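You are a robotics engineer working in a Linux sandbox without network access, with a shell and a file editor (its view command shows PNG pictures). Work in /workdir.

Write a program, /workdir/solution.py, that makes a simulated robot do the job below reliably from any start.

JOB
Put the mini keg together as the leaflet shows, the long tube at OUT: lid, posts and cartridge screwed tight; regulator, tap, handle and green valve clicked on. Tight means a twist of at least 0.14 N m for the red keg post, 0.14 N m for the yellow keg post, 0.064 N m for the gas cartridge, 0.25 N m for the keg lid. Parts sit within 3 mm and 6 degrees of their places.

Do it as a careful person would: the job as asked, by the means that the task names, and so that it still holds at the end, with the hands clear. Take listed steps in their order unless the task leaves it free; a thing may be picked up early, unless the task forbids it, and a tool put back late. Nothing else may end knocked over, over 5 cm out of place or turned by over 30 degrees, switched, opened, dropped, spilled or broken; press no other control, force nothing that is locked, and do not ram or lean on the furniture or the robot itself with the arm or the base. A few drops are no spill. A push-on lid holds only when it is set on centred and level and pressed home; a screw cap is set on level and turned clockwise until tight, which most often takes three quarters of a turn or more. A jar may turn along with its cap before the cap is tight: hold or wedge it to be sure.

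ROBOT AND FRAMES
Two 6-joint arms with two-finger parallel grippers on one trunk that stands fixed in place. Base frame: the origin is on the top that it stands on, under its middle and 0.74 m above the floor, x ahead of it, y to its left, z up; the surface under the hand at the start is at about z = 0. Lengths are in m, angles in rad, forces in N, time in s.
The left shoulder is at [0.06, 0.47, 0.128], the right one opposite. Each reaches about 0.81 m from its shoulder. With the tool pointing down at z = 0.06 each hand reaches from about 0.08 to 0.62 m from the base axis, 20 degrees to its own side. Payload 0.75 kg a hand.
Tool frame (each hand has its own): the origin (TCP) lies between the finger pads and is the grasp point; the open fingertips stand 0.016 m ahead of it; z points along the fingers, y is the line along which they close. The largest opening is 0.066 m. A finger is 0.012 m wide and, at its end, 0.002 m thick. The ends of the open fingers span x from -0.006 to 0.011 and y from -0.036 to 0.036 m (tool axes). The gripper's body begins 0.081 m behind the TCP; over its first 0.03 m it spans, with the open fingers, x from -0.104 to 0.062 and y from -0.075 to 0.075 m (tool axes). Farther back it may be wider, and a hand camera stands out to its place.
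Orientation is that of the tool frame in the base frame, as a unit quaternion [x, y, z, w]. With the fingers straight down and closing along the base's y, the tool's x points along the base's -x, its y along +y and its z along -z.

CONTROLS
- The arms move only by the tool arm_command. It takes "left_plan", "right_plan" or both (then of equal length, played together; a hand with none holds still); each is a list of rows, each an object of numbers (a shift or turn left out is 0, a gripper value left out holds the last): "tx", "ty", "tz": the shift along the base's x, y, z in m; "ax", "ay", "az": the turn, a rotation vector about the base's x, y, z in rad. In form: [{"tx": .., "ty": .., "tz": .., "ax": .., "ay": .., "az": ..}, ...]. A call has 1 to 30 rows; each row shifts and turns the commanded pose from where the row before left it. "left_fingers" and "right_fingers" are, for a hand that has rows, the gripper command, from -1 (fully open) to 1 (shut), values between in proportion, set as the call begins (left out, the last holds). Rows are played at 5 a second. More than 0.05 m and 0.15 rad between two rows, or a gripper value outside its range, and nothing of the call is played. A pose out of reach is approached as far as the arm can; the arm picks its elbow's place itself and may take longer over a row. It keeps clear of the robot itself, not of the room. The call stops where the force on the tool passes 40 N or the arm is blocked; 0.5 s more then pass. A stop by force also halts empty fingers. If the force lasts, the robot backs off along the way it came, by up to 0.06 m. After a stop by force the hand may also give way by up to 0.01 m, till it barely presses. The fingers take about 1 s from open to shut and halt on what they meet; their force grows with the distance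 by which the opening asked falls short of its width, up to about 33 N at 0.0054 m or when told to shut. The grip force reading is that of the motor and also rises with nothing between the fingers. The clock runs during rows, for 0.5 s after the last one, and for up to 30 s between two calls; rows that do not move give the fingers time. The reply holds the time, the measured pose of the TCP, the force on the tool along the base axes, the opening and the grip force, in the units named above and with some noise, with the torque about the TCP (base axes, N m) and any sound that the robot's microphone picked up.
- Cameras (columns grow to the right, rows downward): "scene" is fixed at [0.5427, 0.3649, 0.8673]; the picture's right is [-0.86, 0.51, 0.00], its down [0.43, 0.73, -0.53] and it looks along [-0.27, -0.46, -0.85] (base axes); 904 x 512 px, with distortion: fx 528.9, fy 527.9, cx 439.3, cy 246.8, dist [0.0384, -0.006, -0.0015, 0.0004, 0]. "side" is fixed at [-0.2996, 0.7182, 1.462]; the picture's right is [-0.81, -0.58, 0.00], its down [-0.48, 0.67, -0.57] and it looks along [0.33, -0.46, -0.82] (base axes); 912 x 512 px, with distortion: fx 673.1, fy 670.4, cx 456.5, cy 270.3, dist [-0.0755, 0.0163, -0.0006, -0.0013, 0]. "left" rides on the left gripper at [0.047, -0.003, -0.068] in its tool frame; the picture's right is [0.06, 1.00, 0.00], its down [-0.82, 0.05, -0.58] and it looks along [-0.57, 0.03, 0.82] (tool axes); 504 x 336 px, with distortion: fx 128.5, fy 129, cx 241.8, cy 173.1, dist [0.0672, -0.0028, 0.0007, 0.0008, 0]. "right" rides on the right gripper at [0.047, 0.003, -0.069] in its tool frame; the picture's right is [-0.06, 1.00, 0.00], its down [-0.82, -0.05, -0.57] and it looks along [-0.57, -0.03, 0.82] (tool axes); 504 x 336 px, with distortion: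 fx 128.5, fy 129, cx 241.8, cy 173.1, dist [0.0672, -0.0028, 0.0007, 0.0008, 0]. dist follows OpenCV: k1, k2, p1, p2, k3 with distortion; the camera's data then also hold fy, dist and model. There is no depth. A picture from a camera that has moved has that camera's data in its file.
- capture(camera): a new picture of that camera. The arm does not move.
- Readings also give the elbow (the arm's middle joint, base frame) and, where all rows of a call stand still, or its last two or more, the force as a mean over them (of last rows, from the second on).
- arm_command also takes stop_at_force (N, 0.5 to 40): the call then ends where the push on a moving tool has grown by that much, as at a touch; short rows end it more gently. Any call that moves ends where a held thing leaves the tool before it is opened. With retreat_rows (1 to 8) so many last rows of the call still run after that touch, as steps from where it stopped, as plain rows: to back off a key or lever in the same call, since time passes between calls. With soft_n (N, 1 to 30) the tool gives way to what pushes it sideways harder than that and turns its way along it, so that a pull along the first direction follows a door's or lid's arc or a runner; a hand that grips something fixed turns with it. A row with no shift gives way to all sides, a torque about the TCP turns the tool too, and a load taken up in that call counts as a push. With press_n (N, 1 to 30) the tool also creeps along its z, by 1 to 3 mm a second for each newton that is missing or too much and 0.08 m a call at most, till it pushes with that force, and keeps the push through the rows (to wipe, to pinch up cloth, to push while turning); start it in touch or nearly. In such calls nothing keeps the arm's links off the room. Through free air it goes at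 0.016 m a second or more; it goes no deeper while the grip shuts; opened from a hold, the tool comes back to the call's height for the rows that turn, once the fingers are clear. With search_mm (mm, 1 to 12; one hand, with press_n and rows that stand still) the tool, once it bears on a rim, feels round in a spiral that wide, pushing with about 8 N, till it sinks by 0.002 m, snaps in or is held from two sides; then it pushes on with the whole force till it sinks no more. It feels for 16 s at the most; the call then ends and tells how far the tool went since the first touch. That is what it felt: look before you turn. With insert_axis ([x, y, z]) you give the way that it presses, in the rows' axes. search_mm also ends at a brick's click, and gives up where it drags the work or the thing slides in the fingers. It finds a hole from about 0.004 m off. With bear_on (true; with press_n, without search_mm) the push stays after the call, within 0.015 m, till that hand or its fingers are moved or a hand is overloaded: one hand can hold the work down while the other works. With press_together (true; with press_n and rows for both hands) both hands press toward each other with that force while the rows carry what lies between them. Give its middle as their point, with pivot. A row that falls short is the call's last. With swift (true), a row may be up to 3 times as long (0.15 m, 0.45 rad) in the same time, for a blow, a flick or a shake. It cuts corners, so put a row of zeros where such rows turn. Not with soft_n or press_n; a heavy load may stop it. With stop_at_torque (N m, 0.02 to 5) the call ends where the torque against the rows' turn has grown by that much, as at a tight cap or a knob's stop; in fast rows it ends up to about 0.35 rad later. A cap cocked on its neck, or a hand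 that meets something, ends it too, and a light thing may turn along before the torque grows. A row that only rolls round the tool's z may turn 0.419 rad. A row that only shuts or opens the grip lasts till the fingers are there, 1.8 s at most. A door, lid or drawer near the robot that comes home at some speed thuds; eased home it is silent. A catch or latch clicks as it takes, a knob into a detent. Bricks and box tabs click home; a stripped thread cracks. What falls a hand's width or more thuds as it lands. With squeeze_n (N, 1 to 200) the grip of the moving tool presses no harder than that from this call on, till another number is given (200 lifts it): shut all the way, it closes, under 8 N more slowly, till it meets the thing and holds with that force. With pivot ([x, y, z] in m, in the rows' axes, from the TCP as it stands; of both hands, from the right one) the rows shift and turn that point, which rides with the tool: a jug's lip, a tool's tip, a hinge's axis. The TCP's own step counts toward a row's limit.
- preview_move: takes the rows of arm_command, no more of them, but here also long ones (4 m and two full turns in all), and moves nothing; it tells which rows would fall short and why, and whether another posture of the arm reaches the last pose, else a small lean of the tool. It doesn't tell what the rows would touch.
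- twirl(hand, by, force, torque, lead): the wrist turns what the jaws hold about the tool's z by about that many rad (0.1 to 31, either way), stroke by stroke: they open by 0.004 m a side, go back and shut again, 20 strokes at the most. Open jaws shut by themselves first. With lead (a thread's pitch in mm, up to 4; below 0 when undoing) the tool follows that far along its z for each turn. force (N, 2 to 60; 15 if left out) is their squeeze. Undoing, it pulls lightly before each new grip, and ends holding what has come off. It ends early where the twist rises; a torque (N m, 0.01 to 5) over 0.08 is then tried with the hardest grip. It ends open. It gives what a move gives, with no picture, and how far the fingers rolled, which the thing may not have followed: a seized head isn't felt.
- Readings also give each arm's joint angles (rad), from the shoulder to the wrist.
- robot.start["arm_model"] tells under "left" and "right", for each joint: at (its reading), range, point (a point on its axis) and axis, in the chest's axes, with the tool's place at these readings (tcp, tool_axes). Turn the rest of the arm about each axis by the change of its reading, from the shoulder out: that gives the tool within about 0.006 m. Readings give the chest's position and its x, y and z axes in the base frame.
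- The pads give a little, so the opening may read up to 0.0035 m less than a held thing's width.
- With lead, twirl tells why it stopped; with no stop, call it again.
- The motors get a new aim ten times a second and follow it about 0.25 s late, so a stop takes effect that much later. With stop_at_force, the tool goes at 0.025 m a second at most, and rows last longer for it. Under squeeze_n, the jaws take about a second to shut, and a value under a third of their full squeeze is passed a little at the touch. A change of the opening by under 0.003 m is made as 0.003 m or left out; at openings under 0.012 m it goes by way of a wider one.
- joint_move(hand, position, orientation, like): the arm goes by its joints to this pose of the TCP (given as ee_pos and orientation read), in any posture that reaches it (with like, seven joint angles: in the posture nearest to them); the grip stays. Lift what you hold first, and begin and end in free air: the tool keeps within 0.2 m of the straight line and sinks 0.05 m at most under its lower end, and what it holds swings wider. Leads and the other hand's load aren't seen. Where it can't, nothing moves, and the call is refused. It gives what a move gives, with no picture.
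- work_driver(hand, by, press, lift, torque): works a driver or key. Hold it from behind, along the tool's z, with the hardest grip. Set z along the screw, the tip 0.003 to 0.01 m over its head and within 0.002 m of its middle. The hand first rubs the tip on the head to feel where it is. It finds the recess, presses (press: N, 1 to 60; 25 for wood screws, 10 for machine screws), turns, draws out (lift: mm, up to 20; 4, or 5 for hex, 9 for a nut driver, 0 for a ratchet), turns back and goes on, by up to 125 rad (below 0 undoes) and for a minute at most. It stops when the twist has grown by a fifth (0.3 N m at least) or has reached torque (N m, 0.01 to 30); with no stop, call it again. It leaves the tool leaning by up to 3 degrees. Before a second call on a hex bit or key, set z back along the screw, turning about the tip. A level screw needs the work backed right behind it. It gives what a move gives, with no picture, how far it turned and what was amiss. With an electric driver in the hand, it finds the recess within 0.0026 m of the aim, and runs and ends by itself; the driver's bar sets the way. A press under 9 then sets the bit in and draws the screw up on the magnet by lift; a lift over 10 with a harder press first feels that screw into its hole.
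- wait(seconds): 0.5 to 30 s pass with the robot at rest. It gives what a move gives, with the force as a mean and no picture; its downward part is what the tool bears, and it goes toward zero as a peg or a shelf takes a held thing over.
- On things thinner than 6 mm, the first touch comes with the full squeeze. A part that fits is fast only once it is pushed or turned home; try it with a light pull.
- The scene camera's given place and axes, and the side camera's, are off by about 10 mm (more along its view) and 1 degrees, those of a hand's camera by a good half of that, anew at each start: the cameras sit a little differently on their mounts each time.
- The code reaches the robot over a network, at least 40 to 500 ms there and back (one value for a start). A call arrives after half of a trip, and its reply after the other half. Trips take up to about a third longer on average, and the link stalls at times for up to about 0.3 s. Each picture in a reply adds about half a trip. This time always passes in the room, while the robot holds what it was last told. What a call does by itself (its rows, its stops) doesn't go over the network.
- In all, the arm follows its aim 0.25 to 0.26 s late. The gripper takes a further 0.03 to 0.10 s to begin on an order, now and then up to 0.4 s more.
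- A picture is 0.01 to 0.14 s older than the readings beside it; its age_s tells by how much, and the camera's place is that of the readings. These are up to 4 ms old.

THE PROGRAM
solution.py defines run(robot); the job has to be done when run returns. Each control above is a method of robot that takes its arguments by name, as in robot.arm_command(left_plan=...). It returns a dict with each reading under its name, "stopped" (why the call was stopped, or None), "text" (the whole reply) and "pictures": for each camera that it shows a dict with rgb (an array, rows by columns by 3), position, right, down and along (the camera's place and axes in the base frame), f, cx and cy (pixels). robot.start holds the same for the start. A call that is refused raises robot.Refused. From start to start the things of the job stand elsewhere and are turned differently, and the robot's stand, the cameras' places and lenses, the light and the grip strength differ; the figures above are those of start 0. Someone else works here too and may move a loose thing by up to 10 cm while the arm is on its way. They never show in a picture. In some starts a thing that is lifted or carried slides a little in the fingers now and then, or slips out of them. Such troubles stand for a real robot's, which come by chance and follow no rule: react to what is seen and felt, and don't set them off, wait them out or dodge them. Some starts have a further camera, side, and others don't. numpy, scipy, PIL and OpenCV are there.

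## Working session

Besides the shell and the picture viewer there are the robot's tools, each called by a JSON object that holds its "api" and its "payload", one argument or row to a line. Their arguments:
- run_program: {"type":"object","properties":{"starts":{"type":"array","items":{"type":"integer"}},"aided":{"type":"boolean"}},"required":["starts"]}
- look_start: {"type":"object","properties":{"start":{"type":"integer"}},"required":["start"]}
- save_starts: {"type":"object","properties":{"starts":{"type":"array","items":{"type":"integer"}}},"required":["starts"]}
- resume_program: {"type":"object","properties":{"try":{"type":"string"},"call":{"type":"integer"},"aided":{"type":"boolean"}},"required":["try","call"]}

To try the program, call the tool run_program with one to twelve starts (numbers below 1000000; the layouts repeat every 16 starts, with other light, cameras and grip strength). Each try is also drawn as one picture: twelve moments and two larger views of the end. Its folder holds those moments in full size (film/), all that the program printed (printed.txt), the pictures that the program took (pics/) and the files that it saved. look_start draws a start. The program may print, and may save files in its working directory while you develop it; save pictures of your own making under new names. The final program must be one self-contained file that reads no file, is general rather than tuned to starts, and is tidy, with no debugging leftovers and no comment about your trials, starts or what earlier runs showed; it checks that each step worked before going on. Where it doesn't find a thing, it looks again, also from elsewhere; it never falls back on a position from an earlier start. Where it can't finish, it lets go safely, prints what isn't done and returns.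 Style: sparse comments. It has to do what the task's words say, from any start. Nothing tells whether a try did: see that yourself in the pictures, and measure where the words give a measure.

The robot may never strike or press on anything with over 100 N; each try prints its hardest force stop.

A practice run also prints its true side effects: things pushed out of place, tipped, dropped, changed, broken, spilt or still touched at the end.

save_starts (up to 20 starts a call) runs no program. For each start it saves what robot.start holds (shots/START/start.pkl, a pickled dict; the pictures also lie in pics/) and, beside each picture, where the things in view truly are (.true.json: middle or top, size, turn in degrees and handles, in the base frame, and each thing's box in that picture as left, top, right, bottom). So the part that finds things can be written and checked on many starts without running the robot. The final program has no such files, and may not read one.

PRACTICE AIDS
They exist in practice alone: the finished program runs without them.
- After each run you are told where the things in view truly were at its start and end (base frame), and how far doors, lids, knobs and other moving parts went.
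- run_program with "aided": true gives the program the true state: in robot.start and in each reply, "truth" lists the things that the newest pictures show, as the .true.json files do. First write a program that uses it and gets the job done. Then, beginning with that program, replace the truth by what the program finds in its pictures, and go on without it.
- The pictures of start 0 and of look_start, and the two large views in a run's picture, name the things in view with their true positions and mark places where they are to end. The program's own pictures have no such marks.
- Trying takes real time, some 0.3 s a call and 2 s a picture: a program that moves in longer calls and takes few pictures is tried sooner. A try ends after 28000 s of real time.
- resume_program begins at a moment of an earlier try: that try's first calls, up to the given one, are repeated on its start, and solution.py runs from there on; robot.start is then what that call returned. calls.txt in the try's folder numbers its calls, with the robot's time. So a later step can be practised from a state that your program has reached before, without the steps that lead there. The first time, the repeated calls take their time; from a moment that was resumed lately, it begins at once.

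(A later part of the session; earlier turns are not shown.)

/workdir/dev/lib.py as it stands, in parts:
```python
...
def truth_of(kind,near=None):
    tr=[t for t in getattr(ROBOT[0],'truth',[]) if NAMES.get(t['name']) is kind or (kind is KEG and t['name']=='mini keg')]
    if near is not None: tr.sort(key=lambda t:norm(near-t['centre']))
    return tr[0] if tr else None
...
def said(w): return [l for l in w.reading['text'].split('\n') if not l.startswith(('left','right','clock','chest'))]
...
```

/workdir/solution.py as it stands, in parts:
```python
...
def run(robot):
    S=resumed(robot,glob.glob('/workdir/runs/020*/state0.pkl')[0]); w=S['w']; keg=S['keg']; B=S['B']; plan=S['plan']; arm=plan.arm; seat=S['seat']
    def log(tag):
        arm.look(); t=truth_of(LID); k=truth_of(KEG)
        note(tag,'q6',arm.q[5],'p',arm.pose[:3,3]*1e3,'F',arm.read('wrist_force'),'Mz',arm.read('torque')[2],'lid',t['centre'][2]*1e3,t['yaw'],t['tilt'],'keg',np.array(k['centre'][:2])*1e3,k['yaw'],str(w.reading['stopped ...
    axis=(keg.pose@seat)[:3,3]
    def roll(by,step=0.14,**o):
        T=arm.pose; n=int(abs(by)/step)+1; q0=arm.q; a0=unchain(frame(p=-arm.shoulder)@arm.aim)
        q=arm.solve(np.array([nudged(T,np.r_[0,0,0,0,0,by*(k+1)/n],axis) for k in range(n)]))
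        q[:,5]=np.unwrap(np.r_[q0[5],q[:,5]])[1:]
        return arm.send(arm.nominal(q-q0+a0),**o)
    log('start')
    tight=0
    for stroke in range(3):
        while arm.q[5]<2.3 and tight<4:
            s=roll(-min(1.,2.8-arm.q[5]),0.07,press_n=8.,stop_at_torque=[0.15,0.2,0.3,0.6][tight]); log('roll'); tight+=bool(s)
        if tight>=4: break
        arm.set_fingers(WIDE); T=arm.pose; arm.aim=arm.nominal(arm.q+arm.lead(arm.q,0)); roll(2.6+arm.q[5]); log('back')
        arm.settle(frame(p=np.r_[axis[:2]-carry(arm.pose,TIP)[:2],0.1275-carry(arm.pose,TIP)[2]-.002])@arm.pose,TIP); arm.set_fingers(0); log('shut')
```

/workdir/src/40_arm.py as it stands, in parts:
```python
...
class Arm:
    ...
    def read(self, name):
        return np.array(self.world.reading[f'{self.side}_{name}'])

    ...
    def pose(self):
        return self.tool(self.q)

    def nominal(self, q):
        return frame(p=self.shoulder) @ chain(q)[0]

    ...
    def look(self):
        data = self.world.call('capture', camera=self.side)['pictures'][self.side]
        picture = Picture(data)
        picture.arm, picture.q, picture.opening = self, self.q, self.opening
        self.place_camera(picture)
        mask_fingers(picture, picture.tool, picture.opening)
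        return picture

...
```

{"api": "resume_program", "payload": {
  "try": "020_start16",
  "call": 133,
  "aided": true
}}

```text
start 16: the program ran to its end; ended at 316 s after 55 calls; force stops 0; side effects: keg gasket is still touched; keg lid is still touched; picture: runs/022_start16/film.png
truly, at the start (base frame, m): mini keg middle [0.326, -0.062, 0.063], turned -90.0 degrees; short dip tube middle [0.519, 0.19, 0.018], turned -118.0 degrees; long dip tube middle [0.419, 0.212, 0.057], turned -100.0 degrees; poppet valve middle [0.361, 0.274, 0.013], turned -21.0 degrees; poppet valve middle [0.138, 0.19, 0.013], turned 131.0 degrees; lid gasket middle [0.328, -0.399, 0.003], turned 13.0 degrees; keg lid middle [0.258, -0.274, 0.007], turned 99.0 degrees; relief valve middle [0.459, -0.069, 0.009], turned 28.0 degrees; red keg post middle [0.312, 0.104, 0.013], turned -96.0 degrees; yellow keg post middle [0.283, -0.195, 0.013], turned 162.0 degrees; gas regulator middle [0.173, 0.004, 0.014], turned 138.0 degrees; tap coupler middle [0.175, -0.092, 0.01], turned -13.0 degrees; tap handle middle [0.356, -0.291, 0.011], turned -148.0 degrees; gas cartridge middle [0.253, 0.101, 0.036], turned -80.0 degrees; cartridge block middle [0.253, 0.101, 0.015], turned -80.0 degrees; tube block middle [0.41, 0.159, 0.011], turned -100.0 degrees
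truly, at the end (base frame, m): mini keg middle [0.327, -0.062, 0.063], turned -90.0 degrees; short dip tube middle [0.519, 0.19, 0.018], turned -118.0 degrees; long dip tube middle [0.419, 0.212, 0.057], turned -100.0 degrees; poppet valve middle [0.361, 0.274, 0.013], turned -21.0 degrees; poppet valve middle [0.138, 0.19, 0.013], turned 131.0 degrees; lid gasket middle [0.326, -0.062, 0.115], turned -161.0 degrees; keg lid middle [0.327, -0.062, 0.125], turned 145.0 degrees; relief valve middle [0.459, -0.069, 0.009], turned 28.0 degrees; red keg post middle [0.312, 0.104, 0.013], turned -96.0 degrees; yellow keg post middle [0.283, -0.195, 0.013], turned 162.0 degrees; gas regulator middle [0.173, 0.004, 0.014], turned 138.0 degrees; tap coupler middle [0.175, -0.092, 0.01], turned -13.0 degrees; tap handle middle [0.356, -0.291, 0.011], turned -148.0 degrees; gas cartridge middle [0.253, 0.101, 0.036], turned -80.0 degrees; cartridge block middle [0.253, 0.101, 0.015], turned -80.0 degrees; keg leaflet middle [0.587, -0.06, 0.133], turned -90.0 degrees
  [stop] 181 arm_command stopped in row 10 (right hand): the torque grew by the amount asked; the commanded pose is now the measured one
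  [stop] 183 arm_command stopped in row 4 (right hand): the torque grew by the amount asked; the commanded pose is now the measured one
  [stop] 185 arm_command stopped in row 4 (right hand): the torque grew by the amount asked; the commanded pose is now the measured one
  [stop] 187 arm_command stopped in row 8 (right hand): the torque grew by the amount asked; the commanded pose is now the measured one
```

```bash
cd /workdir; cat runs/022*/log.txt | cut -c1-200 | head -30
```

```text
 134 start q6 -0.55 p [323.1 -63.3 141.3] F [-1.4 -0.2 8.4] Mz 0.04 lid 129.00 141.00 0 keg [326.0 -62.0] -90.00 None
 136 roll q6 0.43 p [325.6 -64.7 141.0] F [-2.4 -2.7 6.3] Mz 0.07 lid 129.00 84.00 0 keg [326.0 -62.0] -90.00 None
 138 roll q6 1.43 p [325.9 -67.4 140.2] F [1.0 0.9 11.3] Mz 0.09 lid 128.00 25.00 0 keg [326.0 -62.0] -90.00 None
 140 roll q6 2.44 p [323.2 -68.2 138.8] F [-2.4 -2.1 5.2] Mz 0.01 lid 128.00 -35.00 0 keg [326.0 -62.0] -90.00 None
 144 back q6 -2.58 p [319.9 -66.2 130.1] F [3.0 4.7 2.5] Mz -0.06 lid 128.00 -35.00 0 keg [326.0 -62.0] -90.00 None
 151 shut q6 -2.59 p [321.4 -67.3 143.6] F [3.5 4.3 0.2] Mz -0.03 lid 128.00 -34.00 0 keg [326.0 -62.0] -90.00 None
 153 roll q6 -1.58 p [321.0 -65.4 142.4] F [-1.3 -3.0 11.9] Mz 0.05 lid 128.00 -91.00 0 keg [326.0 -62.0] -90.00 None
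 155 roll q6 -0.55 p [322.1 -64.1 141.3] F [-5.1 -8.6 10.6] Mz 0.07 lid 127.00 -149.00 0 keg [326.0 -62.0] -90.00 None
 157 roll q6 0.44 p [324.2 -64.1 140.5] F [-3.2 -5.8 10.0] Mz 0.10 lid 127.00 154.00 0 keg [326.0 -62.0] -90.00 None
 159 roll q6 1.40 p [325.2 -65.6 139.9] F [-3.8 -5.3 9.2] Mz 0.03 lid 127.00 97.00 0 keg [326.0 -62.0] -90.00 None
 161 roll q6 2.35 p [324.6 -67.4 138.6] F [0.7 0.4 12.3] Mz 0.09 lid 126.00 40.00 0 keg [326.0 -62.0] -90.00 None
 165 back q6 -2.61 p [318.9 -68.3 134.6] F [-5.1 -4.3 0.1] Mz -0.05 lid 126.00 43.00 0 keg [326.0 -62.0] -90.00 None
 172 shut q6 -2.61 p [322.0 -68.5 142.7] F [3.4 4.7 0.0] Mz 0.01 lid 126.00 43.00 0 keg [326.0 -62.0] -90.00 None
 174 roll q6 -1.55 p [320.7 -66.8 141.4] F [-1.5 -5.0 8.4] Mz 0.01 lid 126.00 -16.00 0 keg [326.0 -62.0] -90.00 None
 176 roll q6 -0.43 p [320.8 -64.4 140.5] F [-6.6 -12.2 9.3] Mz 0.09 lid 126.00 -74.00 0 keg [326.0 -62.0] -90.00 None
 178 roll q6 0.53 p [323.0 -62.8 140.1] F [-3.2 -7.8 10.3] Mz 0.26 lid 125.00 -130.00 0 keg [327.0 -62.0] -90.00 None
 180 roll q6 1.44 p [325.9 -64.1 139.3] F [-1.6 -4.5 10.2] Mz 0.18 lid 125.00 173.00 0 keg [327.0 -62.0] -90.00 None
 182 roll q6 1.88 p [325.6 -64.5 138.3] F [3.7 6.5 4.9] Mz -0.06 lid 125.00 173.00 0 keg [327.0 -62.0] -90.00 stopped in row 10 (right hand): the torque grew by
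 184 roll q6 1.96 p [325.5 -64.7 138.0] F [-4.7 -5.7 0.1] Mz -0.11 lid 125.00 168.00 0 keg [327.0 -62.0] -90.00 stopped in row 4 (right hand): the torque grew by 
 186 roll q6 2.01 p [325.1 -64.4 137.9] F [-4.3 -4.0 0.8] Mz -0.10 lid 125.00 165.00 0 keg [327.0 -62.0] -90.00 stopped in row 4 (right hand): the torque grew by 
 188 roll q6 2.36 p [324.2 -59.7 137.3] F [0.2 0.5 0.7] Mz -0.06 lid 125.00 145.00 0 keg [327.0 -62.0] -90.00 stopped in row 8 (right hand): the torque grew by 
```

```bash
cd /workdir; python3 - <<'E'
s=open('solution.py').read()
a=s.index("    log('start')")
s=s[:a]+'''    robot.n=176; arm.aim=arm.nominal(arm.q)
    for k in range(32):
        s=roll(-(0.2 if k<5 else .08),0.05,press_n=8.); log(k)
        if arm.q[5]>2.85 or s: break
'''
s=s.replace("str(w.reading['stopped'])[:50]","'gask',truth_of(GASKET) and truth_of(GASKET)['yaw'],'o',arm.opening*1e3,snd").replace("        arm.look(); t=","        snd=said(w); arm.look(); t=").replace("'p',arm.pose[:3,3]*1e3,","'z',arm.pose[2,3]*1e3,").replace("np.array(k['centre'][:2])*1e3,","")
open('solution.py','w').write(s)
E
```

```text
(no output)
```

{"api": "resume_program", "payload": {
  "try": "022_start16",
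  "call": 176,
  "aided": true
}}

```text
start 16: the program ran to its end; ended at 337 s after 64 calls; force stops 0; side effects: keg lid is still touched; picture: runs/023_start16/film.png
truly, at the start (base frame, m): mini keg middle [0.326, -0.062, 0.063], turned -90.0 degrees; short dip tube middle [0.519, 0.19, 0.018], turned -118.0 degrees; long dip tube middle [0.419, 0.212, 0.057], turned -100.0 degrees; poppet valve middle [0.361, 0.274, 0.013], turned -21.0 degrees; poppet valve middle [0.138, 0.19, 0.013], turned 131.0 degrees; lid gasket middle [0.328, -0.399, 0.003], turned 13.0 degrees; keg lid middle [0.258, -0.274, 0.007], turned 99.0 degrees; relief valve middle [0.459, -0.069, 0.009], turned 28.0 degrees; red keg post middle [0.312, 0.104, 0.013], turned -96.0 degrees; yellow keg post middle [0.283, -0.195, 0.013], turned 162.0 degrees; gas regulator middle [0.173, 0.004, 0.014], turned 138.0 degrees; tap coupler middle [0.175, -0.092, 0.01], turned -13.0 degrees; tap handle middle [0.356, -0.291, 0.011], turned -148.0 degrees; gas cartridge middle [0.253, 0.101, 0.036], turned -80.0 degrees; cartridge block middle [0.253, 0.101, 0.015], turned -80.0 degrees; tube block middle [0.41, 0.159, 0.011], turned -100.0 degrees
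truly, at the end (base frame, m): mini keg middle [0.326, -0.062, 0.063], turned -91.0 degrees; short dip tube middle [0.519, 0.19, 0.018], turned -118.0 degrees; long dip tube middle [0.419, 0.212, 0.057], turned -100.0 degrees; poppet valve middle [0.361, 0.274, 0.013], turned -21.0 degrees; poppet valve middle [0.138, 0.19, 0.013], turned 131.0 degrees; lid gasket middle [0.326, -0.063, 0.115], turned -101.0 degrees; keg lid middle [0.326, -0.062, 0.125], turned 141.0 degrees; relief valve middle [0.459, -0.069, 0.009], turned 28.0 degrees; red keg post middle [0.312, 0.104, 0.013], turned -96.0 degrees; yellow keg post middle [0.283, -0.195, 0.013], turned 162.0 degrees; gas regulator middle [0.173, 0.004, 0.014], turned 138.0 degrees; tap coupler middle [0.175, -0.092, 0.01], turned -13.0 degrees; tap handle middle [0.356, -0.291, 0.011], turned -148.0 degrees; gas cartridge middle [0.253, 0.101, 0.036], turned -80.0 degrees; cartridge block middle [0.253, 0.101, 0.015], turned -80.0 degrees; tube block middle [0.41, 0.159, 0.011], turned -100.0 degrees
```

```bash
cd /workdir; cat runs/023*/log.txt | cut -c5-220 | sed 's/\.00//g' | head -34
```

```text
 0 q6 -0.22 z 140.26 F [-6.5 -11.8 9.0] Mz 0.04 lid 126 -86 0 keg -90 gask -38 o 52.80 []
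 1 q6 -0.02 z 139.94 F [-6.5 -11.2 8.9] Mz 0.06 lid 126 -97 0 keg -90 gask -38 o 52.80 []
 2 q6 0.16 z 140 F [-7.0 -11.7 10.4] Mz 0.12 lid 126 -108 0 keg -90 gask -45 o 52.80 []
 3 q6 0.35 z 140 F [-6.9 -13.1 9.6] Mz 0.08 lid 126 -120 0 keg -90 gask -57 o 52.80 []
 4 q6 0.53 z 139.59 F [-7.1 -12.8 10.8] Mz 0.16 lid 125 -131 0 keg -90 gask -60 o 52.90 []
 5 q6 0.60 z 139.49 F [-6.2 -11.8 10.7] Mz 0.19 lid 125 -135 0 keg -90 gask -60 o 52.90 []
 6 q6 0.68 z 139.25 F [-8.4 -14.1 9.9] Mz 0.13 lid 125 -140 0 keg -90 gask -60 o 52.80 []
 7 q6 0.76 z 139.02 F [-8.8 -15.2 10.8] Mz 0.07 lid 125 -145 0 keg -90 gask -60 o 52.80 []
 8 q6 0.83 z 139.01 F [-6.1 -10.9 11.9] Mz 0.05 lid 125 -150 0 keg -90 gask -60 o 52.70 []
 9 q6 0.90 z 138.66 F [-7.5 -13.3 11.1] Mz 0.11 lid 125 -154 0 keg -90 gask -62 o 52.70 []
 10 q6 0.96 z 138.43 F [-7.3 -12.9 11.5] Mz 0.23 lid 125 -158 0 keg -90 gask -65 o 52.80 []
 11 q6 1.03 z 138.29 F [-7.3 -13.9 10.9] Mz 0.33 lid 125 -162 0 keg -90 gask -69 o 52.90 []
 12 q6 1.10 z 138.27 F [-7.6 -13.6 10.9] Mz 0.28 lid 125 -167 0 keg -90 gask -74 o 52.90 []
 13 q6 1.19 z 138.13 F [-7.6 -13.9 11.2] Mz 0.22 lid 125 -172 0 keg -90 gask -79 o 52.90 []
 14 q6 1.26 z 137.95 F [-7.4 -13.2 13.2] Mz 0.18 lid 125 -177 0 keg -90 gask -84 o 52.80 []
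 15 q6 1.35 z 137.83 F [-7.8 -13.1 11.5] Mz 0.11 lid 125 178 0 keg -90 gask -90 o 52.70 []
 16 q6 1.41 z 137.69 F [-2.5 -4.6 17.6] Mz 0.27 lid 125 174 0 keg -90 gask -93 o 52.70 []
 17 q6 1.46 z 137.44 F [-7.9 -14.9 8.9] Mz 0.40 lid 125 170 0 keg -90 gask -95 o 53 []
 18 q6 1.54 z 137.20 F [-7.1 -12.9 11.7] Mz 0.37 lid 125 164 0 keg -90 gask -99 o 53.20 []
 19 q6 1.62 z 137.23 F [-6.9 -12.9 9.0] Mz 0.33 lid 125 157 0 keg -90 gask -100 o 53.50 []
 20 q6 1.70 z 137.31 F [-7.1 -9.5 10.9] Mz 0.23 lid 125 150 0 keg -90 gask -101 o 53.60 []
 21 q6 1.78 z 137.06 F [-3.6 -6.4 16.6] Mz 0.32 lid 125 146 0 keg -90 gask -101 o 53.40 []
 22 q6 1.83 z 137.13 F [-7.4 -9.4 6.1] Mz 0.49 lid 125 145 0 keg -90 gask -101 o 53.20 []
 23 q6 1.90 z 137.03 F [-4.4 -4.0 14.8] Mz 0.59 lid 125 144 0 keg -90 gask -101 o 53.10 []
 24 q6 2.05 z 136.88 F [-9.1 -6.7 5.3] Mz -0.15 lid 125 144 0 keg -90 gask -101 o 50.90 []
 25 q6 2.12 z 136.57 F [-2.3 3.0 16.1] Mz -0.07 lid 125 144 0 keg -90 gask -101 o 49.70 []
 26 q6 2.16 z 136.22 F [-4.0 -0.5 5.8] Mz 0.21 lid 125 144 0 keg -90 gask -101 o 47.90 []
 27 q6 2.21 z 135.79 F [-0.2 3.6 14.4] Mz 0.47 lid 125 144 0 keg -90 gask -101 o 47.30 []
 28 q6 2.23 z 135.65 F [-0.7 2.1 11.8] Mz 0.88 lid 125 143 0 keg -90 gask -101 o 47.30 []
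 29 q6 2.36 z 136.02 F [2.8 11.6 10.1] Mz 0.36 lid 125 142 0 keg -91 gask -101 o 42.60 []
 30 q6 2.42 z 136.34 F [-0.7 10.1 9.2] Mz 0.46 lid 125 142 0 keg -91 gask -101 o 40.60 []
 31 q6 2.47 z 136.65 F [4.2 12.9 12.2] Mz 0.71 lid 125 141 0 keg -91 gask -101 o 38.30 []
```

```bash
cd /workdir; ls; wc -l src/*.py dev/*.py; cat solution.py; ls runs | tail -30
```

```text
dev
pics
runs
shots
solution.py
src
start0
tmp
   116 src/00_geometry.py
   280 src/10_vision.py
   119 src/20_hand.py
   154 src/30_kinds.py
   318 src/40_arm.py
   105 src/50_find.py
   199 src/55_parts.py
   111 src/60_survey.py
    90 src/70_plan.py
   103 src/80_handle.py
    61 dev/base.py
    12 dev/calls.py
    23 dev/exp1.py
    34 dev/kin.py
   138 dev/lathe.py
   143 dev/lib.py
    71 dev/shape.py
     6 dev/sheet.py
    41 dev/vis.py
  2124 total
import sys; sys.path.insert(0,'/workdir/dev')
from lib import *
@guarded
def run(robot):
    S=resumed(robot,glob.glob('/workdir/runs/020*/state0.pkl')[0]); w=S['w']; keg=S['keg']; B=S['B']; plan=S['plan']; arm=plan.arm; seat=S['seat']
    def log(tag):
        snd=said(w); arm.look(); t=truth_of(LID); k=truth_of(KEG)
        note(tag,'q6',arm.q[5],'z',arm.pose[2,3]*1e3,'F',arm.read('wrist_force'),'Mz',arm.read('torque')[2],'lid',t['centre'][2]*1e3,t['yaw'],t['tilt'],'keg',k['yaw'],'gask',truth_of(GASKET) and truth_of(GASKET)['yaw'],'o',arm.opening*1e3,snd)
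    axis=(keg.pose@seat)[:3,3]
    def roll(by,step=0.14,**o):
        T=arm.pose; n=int(abs(by)/step)+1; q0=arm.q; a0=unchain(frame(p=-arm.shoulder)@arm.aim)
        q=arm.solve(np.array([nudged(T,np.r_[0,0,0,0,0,by*(k+1)/n],axis) for k in range(n)]))
        q[:,5]=np.unwrap(np.r_[q0[5],q[:,5]])[1:]
        return arm.send(arm.nominal(q-q0+a0),**o)
    robot.n=176; arm.aim=arm.nominal(arm.q)
    for k in range(32):
        s=roll(-(0.2 if k<5 else .08),0.05,press_n=8.); log(k)
        if arm.q[5]>2.85 or s: break
008_start0
009_start1
009_start11
009_start4
009_start7
010_start16
010_start18
010_start19
010_start21
010_start22
010_start24
010_start25
010_start26
010_start28
010_start29
010_start30
010_start31
011_start24
012_start24
013_start24
014_start24
015_start24
016_start24
017_start24
018_start16
019_start16
020_start16
021_start16
022_start16
023_start16
```

```bash
cd /workdir; cat src/00_geometry.py src/10_vision.py
```

```text
"""Puts the mini keg together with two arms, guided by their hand cameras."""
import functools
import itertools

import cv2
import numpy as np

MM = 1e-3
DEG = np.pi / 180
UP = np.array([0., 0., 1.])
X, Y, Z = range(3)


class Trouble(Exception):
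    """A step didn't work out."""


# ---------------------------------------------------------------- geometry

def norm(v):
    return np.linalg.norm(v, axis=-1)


def unit(v):
    return np.asarray(v, float) / (norm(v)[..., None] + 1e-12)


def wrap(angle):
    return (angle + np.pi) % (2 * np.pi) - np.pi


def turn(axis, angle):
    R = np.zeros(np.shape(angle) + (3, 3))
    i, j = (axis + 1) % 3, (axis + 2) % 3
    R[..., axis, axis] = 1
    R[..., i, i] = R[..., j, j] = np.cos(angle)
    R[..., j, i] = np.sin(angle)
    R[..., i, j] = -np.sin(angle)
    return R


def rotation(vector):
    return cv2.Rodrigues(np.array(vector, float))[0]


def rotvec(R):
    sine = np.array([R[2, 1] - R[1, 2], R[0, 2] - R[2, 0], R[1, 0] - R[0, 1]]) / 2
    cosine = (np.trace(R) - 1) / 2
    if cosine < -0.9:
        return cv2.Rodrigues(np.array(R))[0].ravel()
    return unit(sine) * np.arctan2(norm(sine), cosine)


def angle_between(a, b):
    return np.arctan2(norm(np.cross(a, b)), np.sum(np.multiply(a, b), -1))


def frame(R=np.eye(3), p=(0., 0., 0.)):
    T = np.zeros(np.broadcast_shapes(np.shape(R)[:-2], np.shape(p)[:-1]) + (4, 4))
    T[..., :3, :3], T[..., :3, 3], T[..., 3, 3] = R, p, 1
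    return T


def shift(x=0., y=0., z=0.):
    return frame(p=np.stack(np.broadcast_arrays(x, y, z), -1))


def spin(angle):
    return frame(turn(Z, angle))


def inverse(T):
    R = np.swapaxes(T[..., :3, :3], -1, -2)
    return frame(R, -(R @ T[..., :3, 3:])[..., 0])


def carry(T, points):
    """Points (n x 3, or a single one) taken through one frame or a stack of frames."""
    if np.ndim(points) == 1:
        return T[..., :3, :3] @ np.asarray(points, float) + T[..., :3, 3]
    offset = T[:3, 3] if T.ndim == 2 else T[..., None, :3, 3]
    return points @ np.swapaxes(T[..., :3, :3], -1, -2) + offset


def nudged(T, step, about):
    """T shifted by step[:3] and turned by step[3:] about a point, all in the outer axes."""
    R = rotation(step[3:])
    return frame(R, about + step[:3] - R @ about) @ T


def difference(A, B, about):
    """The step for which nudged(A, step, about) is B."""
    D = B @ inverse(A)
    return np.r_[carry(D, about) - about, rotvec(D[:3, :3])]


def ring(radius, count, z=0.):
    a = np.arange(count) * 2 * np.pi / count
    return np.stack([radius * np.cos(a), radius * np.sin(a), np.full(count, z)], 1)


def grid(*axes):
    return np.stack(np.meshgrid(*axes, indexing='ij'), -1).reshape(-1, len(axes))


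def span(reach, step):
    return np.arange(-round(reach / step), round(reach / step) + 1) * step


def ramp(value, zero, one):
    return np.clip((value - zero) / (one - zero), 0, 1)


def bend(a, b):
    """The least rotation that takes direction a to direction b."""
    return rotation(unit(np.cross(a, b)) * angle_between(a, b))
# ---------------------------------------------------------------- pictures and edge models

class Picture:
    def __init__(self, data):
        self.rgb = data['rgb']
        self.size = np.array(self.rgb.shape[1::-1])
        self.focal = np.array([data['f'], data.get('fy', data['f'])])
        self.centre = np.array([data['cx'], data['cy']])
        self.dist = data.get('dist', np.zeros(5))
        u, _, v = np.linalg.svd(np.array([data['right'], data['down'], data['along']]).T)
        self.pose = frame(u @ v, data['position'])
        self.free = np.ones(self.rgb.shape[:2], np.uint8)

    @property
    def eye(self):
        return self.pose[:3, 3]

    def pixels(self, Q):
        z = np.maximum(Q[..., 2], 1e-4)
        x, y = np.clip(Q[..., 0] / z, -2.6, 2.6), np.clip(Q[..., 1] / z, -2.6, 2.6)
        k1, k2, p1, p2, k3 = self.dist
        r = x * x + y * y
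        u = x * k + 2 * p1 * x * y + p2 * (r + 2 * x * x)
        v = y * k + 2 * p2 * x * y + p1 * (r + 2 * y * y)
        return np.stack([u, v], -1) * self.focal + self.centre

    def project(self, P):
        return self.pixels((P - self.eye) @ self.pose[:3, :3])

    def rays(self, uv):
        Q = np.ones(np.shape(uv)[:-1] + (3,))
        Q[..., :2] = (uv - self.centre) / self.focal
        for _ in range(20):
            Q[..., :2] += 0.7 * (uv - self.pixels(Q)) / self.focal
        return unit(Q @ self.pose[:3, :3].T)

    def on_level(self, uv, z):
        d = self.rays(uv)
        return self.eye + d * ((z - self.eye[2]) / np.minimum(d[..., 2], -1e-3))[..., None]

    def shows(self, uv):
        inside = ((uv > 3) & (uv < self.size - 4)).all(-1)
        return inside & (sample(self.free, uv, cv2.INTER_NEAREST) > 0)

    @functools.lru_cache(8)
    def gradient(self):
        """Slopes of brightness and colour, along u and along v."""
        r, g, b = cv2.split(cv2.GaussianBlur(self.rgb.astype(np.float32), (0, 0), 0.6))
        F = cv2.merge([(r + g + b) / 120, (r - b) / 40, (2 * g - r - b) / 60])
        return cv2.Scharr(F, -1, 1, 0) / 32, cv2.Scharr(F, -1, 0, 1) / 32

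    @functools.lru_cache(24)
    def tint(self):
        """Per pixel: log brightness, redness and yellowness, each against the table's wood."""
        r, g, b = cv2.split(np.log(cv2.GaussianBlur(self.rgb.astype(np.float32), (0, 0), 0.5) + 12))
        image = cv2.merge([(r + g + b) / 3, r - g, g - b])
        uv = self.project(grid(np.arange(0.05, 0.6, 0.01), np.arange(-0.6, 0.33, 0.01), [0]))
        wood = sample(image, uv[self.shows(uv)])
        wood = wood[wood[:, 1] + wood[:, 2] > 0.3]
        return image - np.float32(np.median(wood, 0) if len(wood) > 50 else [4.9, 0.28, 0.4])

    def slope(self, uv, normal, sign=0):
        """Strength of an edge across normal; with sign, only of one that brightens that way."""
        du, dv = (sample(g, uv) for g in self.gradient())
        across = du * normal[..., :1] + dv * normal[..., 1:]
        along = du * normal[..., 1:] - dv * normal[..., :1]
        strength = np.maximum(norm(across) - 0.7 * norm(along), 0)
        return strength * (sign * across[..., 0] >= 0)


def sample(image, uv, mode=cv2.INTER_LINEAR):
    flat = np.asarray(uv, np.float32).reshape(-1, 2)
    count = len(flat)
    flat = np.resize(flat, (count // 512 + 1, 512, 2))
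    out = cv2.remap(image, flat, None, mode, borderMode=cv2.BORDER_REPLICATE)
    return out.reshape((-1,) + image.shape[2:])[:count].reshape(np.shape(uv)[:-1] + image.shape[2:])


class Lathe:
    """A body of revolution. Its profile (r, z in mm) runs up the outside and down any bore."""

    def __init__(self, profile, colour=None, place=np.eye(4), soft=()):
        self.v = np.array(profile, float) * MM
        self.place, self.colour = place, colour
        self.sharp = [i for i in range(len(self.v)) if self.v[i, 0] > 0 and i not in soft]
        self.d = np.diff(self.v, axis=0)
        self.n = unit(self.d[:, ::-1] * [1, -1])
        self.middle = carry(place, [0, 0, self.v[:, 1].mean()])

    def outline(self, eye, step):
        """Points, with their tangents, on the rims and contours that face the eye."""
        c = carry(inverse(self.place), eye)
        rho, phi = np.hypot(c[0], c[1]), np.arctan2(c[1], c[0])
        limit = (self.n * self.v[:-1]).sum(1) - self.n[:, 1] * c[2]
        points, tangents = [np.zeros((0, 3))], [np.zeros((0, 3))]
        for i in self.sharp:
            way = ring(1, int(np.clip(2 * np.pi * self.v[i, 0] / step, 8, 120)))
            a, b = max(i - 1, 0), min(i, len(self.n) - 1)
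            fa, fb = (self.n[k, 0] * (way @ c) > limit[k] for k in (a, b))
            convex = self.n[a, 0] * self.n[b, 1] >= self.n[a, 1] * self.n[b, 0]
            way = way[fa | fb if convex else fa & fb]
            points.append(way * self.v[i, 0] + UP * self.v[i, 1])
            tangents.append(way[:, [1, 0, 2]] * [-1, 1, 0])
        for i in range(len(self.n)):
            count = int(norm(self.d[i]) / step + 0.3)
            if not count or abs(limit[i]) >= self.n[i, 0] * rho:
                continue
            rz = self.v[i] + self.d[i] * (np.arange(count)[:, None] + 0.5) / count
            for a in phi + np.array([1, -1]) * np.arccos(limit[i] / (self.n[i, 0] * rho)):
                plane = np.array([[np.cos(a), np.sin(a), 0], UP])
                points.append(rz @ plane)
                tangents.append(np.tile(unit(self.d[i]) @ plane, (count, 1)))
        return carry(self.place, np.vstack(points)), np.vstack(tangents) @ self.place[:3, :3].T

    def surface(self, step):
        """Evenly spread points of the outer faces, with their normals."""
        points, normals = [], []
        for v, d, n in zip(self.v, self.d, self.n):
            count = int(norm(d) / step) + 1 if n[0] > -0.1 else 0
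            for r, z in v + d * (np.arange(count)[:, None] + 0.5) / max(count, 1):
                way = ring(1, int(2 * np.pi * r * norm(d) / count / step ** 2) + 2)
                points.append(way * r + UP * z)
                normals.append(way * n[0] + UP * n[1])
        return carry(self.place, np.vstack(points)), np.vstack(normals) @ self.place[:3, :3].T

    def corners(self, count=12):
        return carry(self.place, np.vstack([ring(r, count, z) for r, z in self.v if r > 0]))

    def hit(self, eye, rays):
        """How far each ray gets before it meets the body."""
        c, d = carry(inverse(self.place), eye), rays @ self.place[:3, :3]
        (r0, z0), (dr, dz) = self.v[:-1].T, self.d.T
        flat = np.abs(dz) < 1e-7
        k = np.where(flat, 0, dr / np.where(flat, 1, dz))
        dd, cd, cc = (d[:, :2] ** 2).sum(1)[:, None], (d[:, :2] @ c[:2])[:, None], c[:2] @ c[:2]
        e, g = r0 + k * (c[2] - z0), k * d[:, 2:]
        with np.errstate(all='ignore'):
            t = (z0 - c[2]) / d[:, 2:]
            u = (np.sqrt(cc + 2 * t * cd + t * t * dd) - r0) / dr
            best = np.where(flat & (t > 0) & (u >= 0) & (u <= 1), t, np.inf)
            A, B = dd - g * g, cd - e * g
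            root = np.sqrt(B * B - A * (cc - e * e))
            for t in ((-B - root) / A, (-B + root) / A):
                u = (c[2] + t * d[:, 2:] - z0) / dz
                best = np.where(~flat & (t > 0) & (u >= 0) & (u <= 1) & (t < best), t, best)
        return best.min(1)


class Lines:
    """Straight edges between corners (mm); they hide nothing."""

    def __init__(self, corners, closed=True):
        self.v = np.array(list(corners) + list(corners[:1] if closed else []), float) * MM
        self.middle = self.v.mean(0)

    def outline(self, eye, step):
        points, tangents = [], []
        for a, b in zip(self.v, self.v[1:]):
            count = int(np.clip(norm(b - a) / step, 2, 40))
            points.append(a + (b - a) * np.arange(1, count + 1)[:, None] / (count + 1))
            tangents.append(np.tile(unit(b - a), (count, 1)))
        return np.vstack(points), np.vstack(tangents)

    def hit(self, eye, rays):
        return np.full(len(rays), np.inf)


class Block:
    """A box that stands on z = 0 (sizes in mm); the edges of its top are what shows."""

    def __init__(self, x, y, z):
        self.low, self.high = np.array([-x / 2, -y / 2, 0]) * MM, np.array([x / 2, y / 2, z]) * MM
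        top = rectangle(0, 0, z, x / 2, y / 2)
        self.middle, self.outline = top.middle, top.outline

    def hit(self, eye, rays):
        with np.errstate(all='ignore'):
            a, b = (self.low - eye) / rays, (self.high - eye) / rays
        near, far = np.minimum(a, b).max(1), np.maximum(a, b).min(1)
        return np.where((near < far) & (near > 0), near, np.inf)


def rectangle(x, y, z, half_x, half_y):
    return Lines([(x + a * half_x, y + b * half_y, z) for a, b in ((-1, -1), (1, -1), (1, 1), (-1, 1))])


def hidden(eye, points, blockers):
    """Which points lie behind one of the (bodies, pose) pairs."""
    out = np.zeros(len(points), bool)
    for bodies, T in blockers:
        back = inverse(T)
        origin = carry(back, eye)
        way = carry(back, points) - origin
        for body in bodies:
            out |= body.hit(origin, unit(way)) < norm(way) - 0.6 * MM
    return out


def edge_points(picture, bodies, T, blockers=(), spacing=2.5):
    """The edges of bodies at pose T that the picture can show: points and tangents."""
    eye = carry(inverse(T), picture.eye)
    found = [b.outline(eye, spacing * max(norm(eye - b.middle), 0.03) / picture.focal[0])
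             for b in bodies]
    P = carry(T, np.vstack([p for p, _ in found]))
    t = np.vstack([t for _, t in found]) @ T[:3, :3].T
    keep = picture.shows(picture.project(P))
    P, t = P[keep], t[keep]
    keep = ~hidden(picture.eye, P, [(bodies, T), *blockers])
    return P[keep], t[keep]


def edge_normals(picture, P, t):
    uv = picture.project(P)
    way = unit(picture.project(P + 1e-4 * t) - uv)
    return uv, way[..., ::-1] * [-1, 1]


def nearest_edges(picture, uv, normal, reach, sign=0):
    """For each point, the offset in pixels to the likeliest edge along its normal, and its strength."""
    s = span(reach + 0.5, 0.5)
    g = picture.slope(uv[:, None] + s[:, None] * normal[:, None], normal[:, None], sign)
    left, mid, right = g[:, :-2], g[:, 1:-1], g[:, 2:]
    peaks = np.where((mid >= left) & (mid > right), mid, 0)
    k = (np.sqrt(peaks) * np.exp(-(s[1:-1] / reach) ** 2)).argmax(1)
    at = np.arange(len(k)), k
    bend = np.minimum(left[at] - 2 * mid[at] + right[at], -1e-9)
    return s[k + 1] + 0.5 * np.clip(0.5 * (left[at] - right[at]) / bend, -0.5, 0.5), peaks[at]


class Match:
    """Model edges set against those of one picture, as a linear problem in the model's pose."""

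    def __init__(self, picture, P, t, about, reach, sign=0):
        self.uv, normal = edge_normals(picture, P, t)
        self.offset, strength = nearest_edges(picture, self.uv, normal, reach, sign)
        self.trust = np.clip(strength / 0.2, 0, 1) ** 2
        self.reach = reach
        pull = np.stack([((picture.project(P + 1e-5 * e) - self.uv) * normal).sum(1) / 1e-5
                         for e in np.eye(3)], 1)
        self.J = np.hstack([pull, np.cross(P - about, pull)])

    def equations(self, step, slack):
        """Normal equations; slack is how far the camera may be off its place (m, rad)."""
        miss = self.offset - self.J @ step
        weight = self.trust / (1 + (miss / (0.3 * self.reach)) ** 2)
        H, b = self.J.T @ (self.J * weight[:, None]), self.J.T @ (weight * self.offset)
        ease = np.linalg.inv(np.eye(6) + H * np.repeat(slack, 3) ** 2)
        return ease @ H, ease @ b

    def support(self, step):
        return self.trust * np.exp(-((self.offset - self.J @ step) / 0.8) ** 2)


class Fit:
    """A pose fitted to edges in one or more pictures.

    edges(picture, T) gives the model's edge points; doubt (6 deviations along axes) is how far
    the pose may stray from T while it turns about the model's point pivot."""

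    def __init__(self, pictures, edges, T, pivot, doubt, reaches=(4, 3, 2, 1.5), axes=np.eye(3),
                 slack=(0.15 * MM, 0.002), sign=0):
        basis = np.kron(np.eye(2), axes)
        prior = basis @ np.diag(1 / np.square(doubt)) @ basis.T
        self.pose = T
        for reach in reaches:
            about = carry(self.pose, pivot)
            matches = [Match(p, *edges(p, self.pose), about, reach, sign) for p in pictures]
            home, step = difference(self.pose, T, about), np.zeros(6)
            for _ in range(5):
                self.H, b = (sum(e) for e in zip(*(m.equations(step, slack) for m in matches)))
                step = np.linalg.solve(self.H + prior, b + prior @ home)
            self.pose = nudged(self.pose, step, about)
        self.about = carry(self.pose, pivot)
        self.alone = nudged(self.pose, np.linalg.solve(self.H + prior / 100, b - self.H @ step),
                            self.about)
        self.spread = np.sqrt(np.diag(np.linalg.inv(self.H + prior)))
        support = np.concatenate([m.support(step) for m in matches])
        self.count = len(support)
        self.score = support.sum() / (self.count + 5)
```

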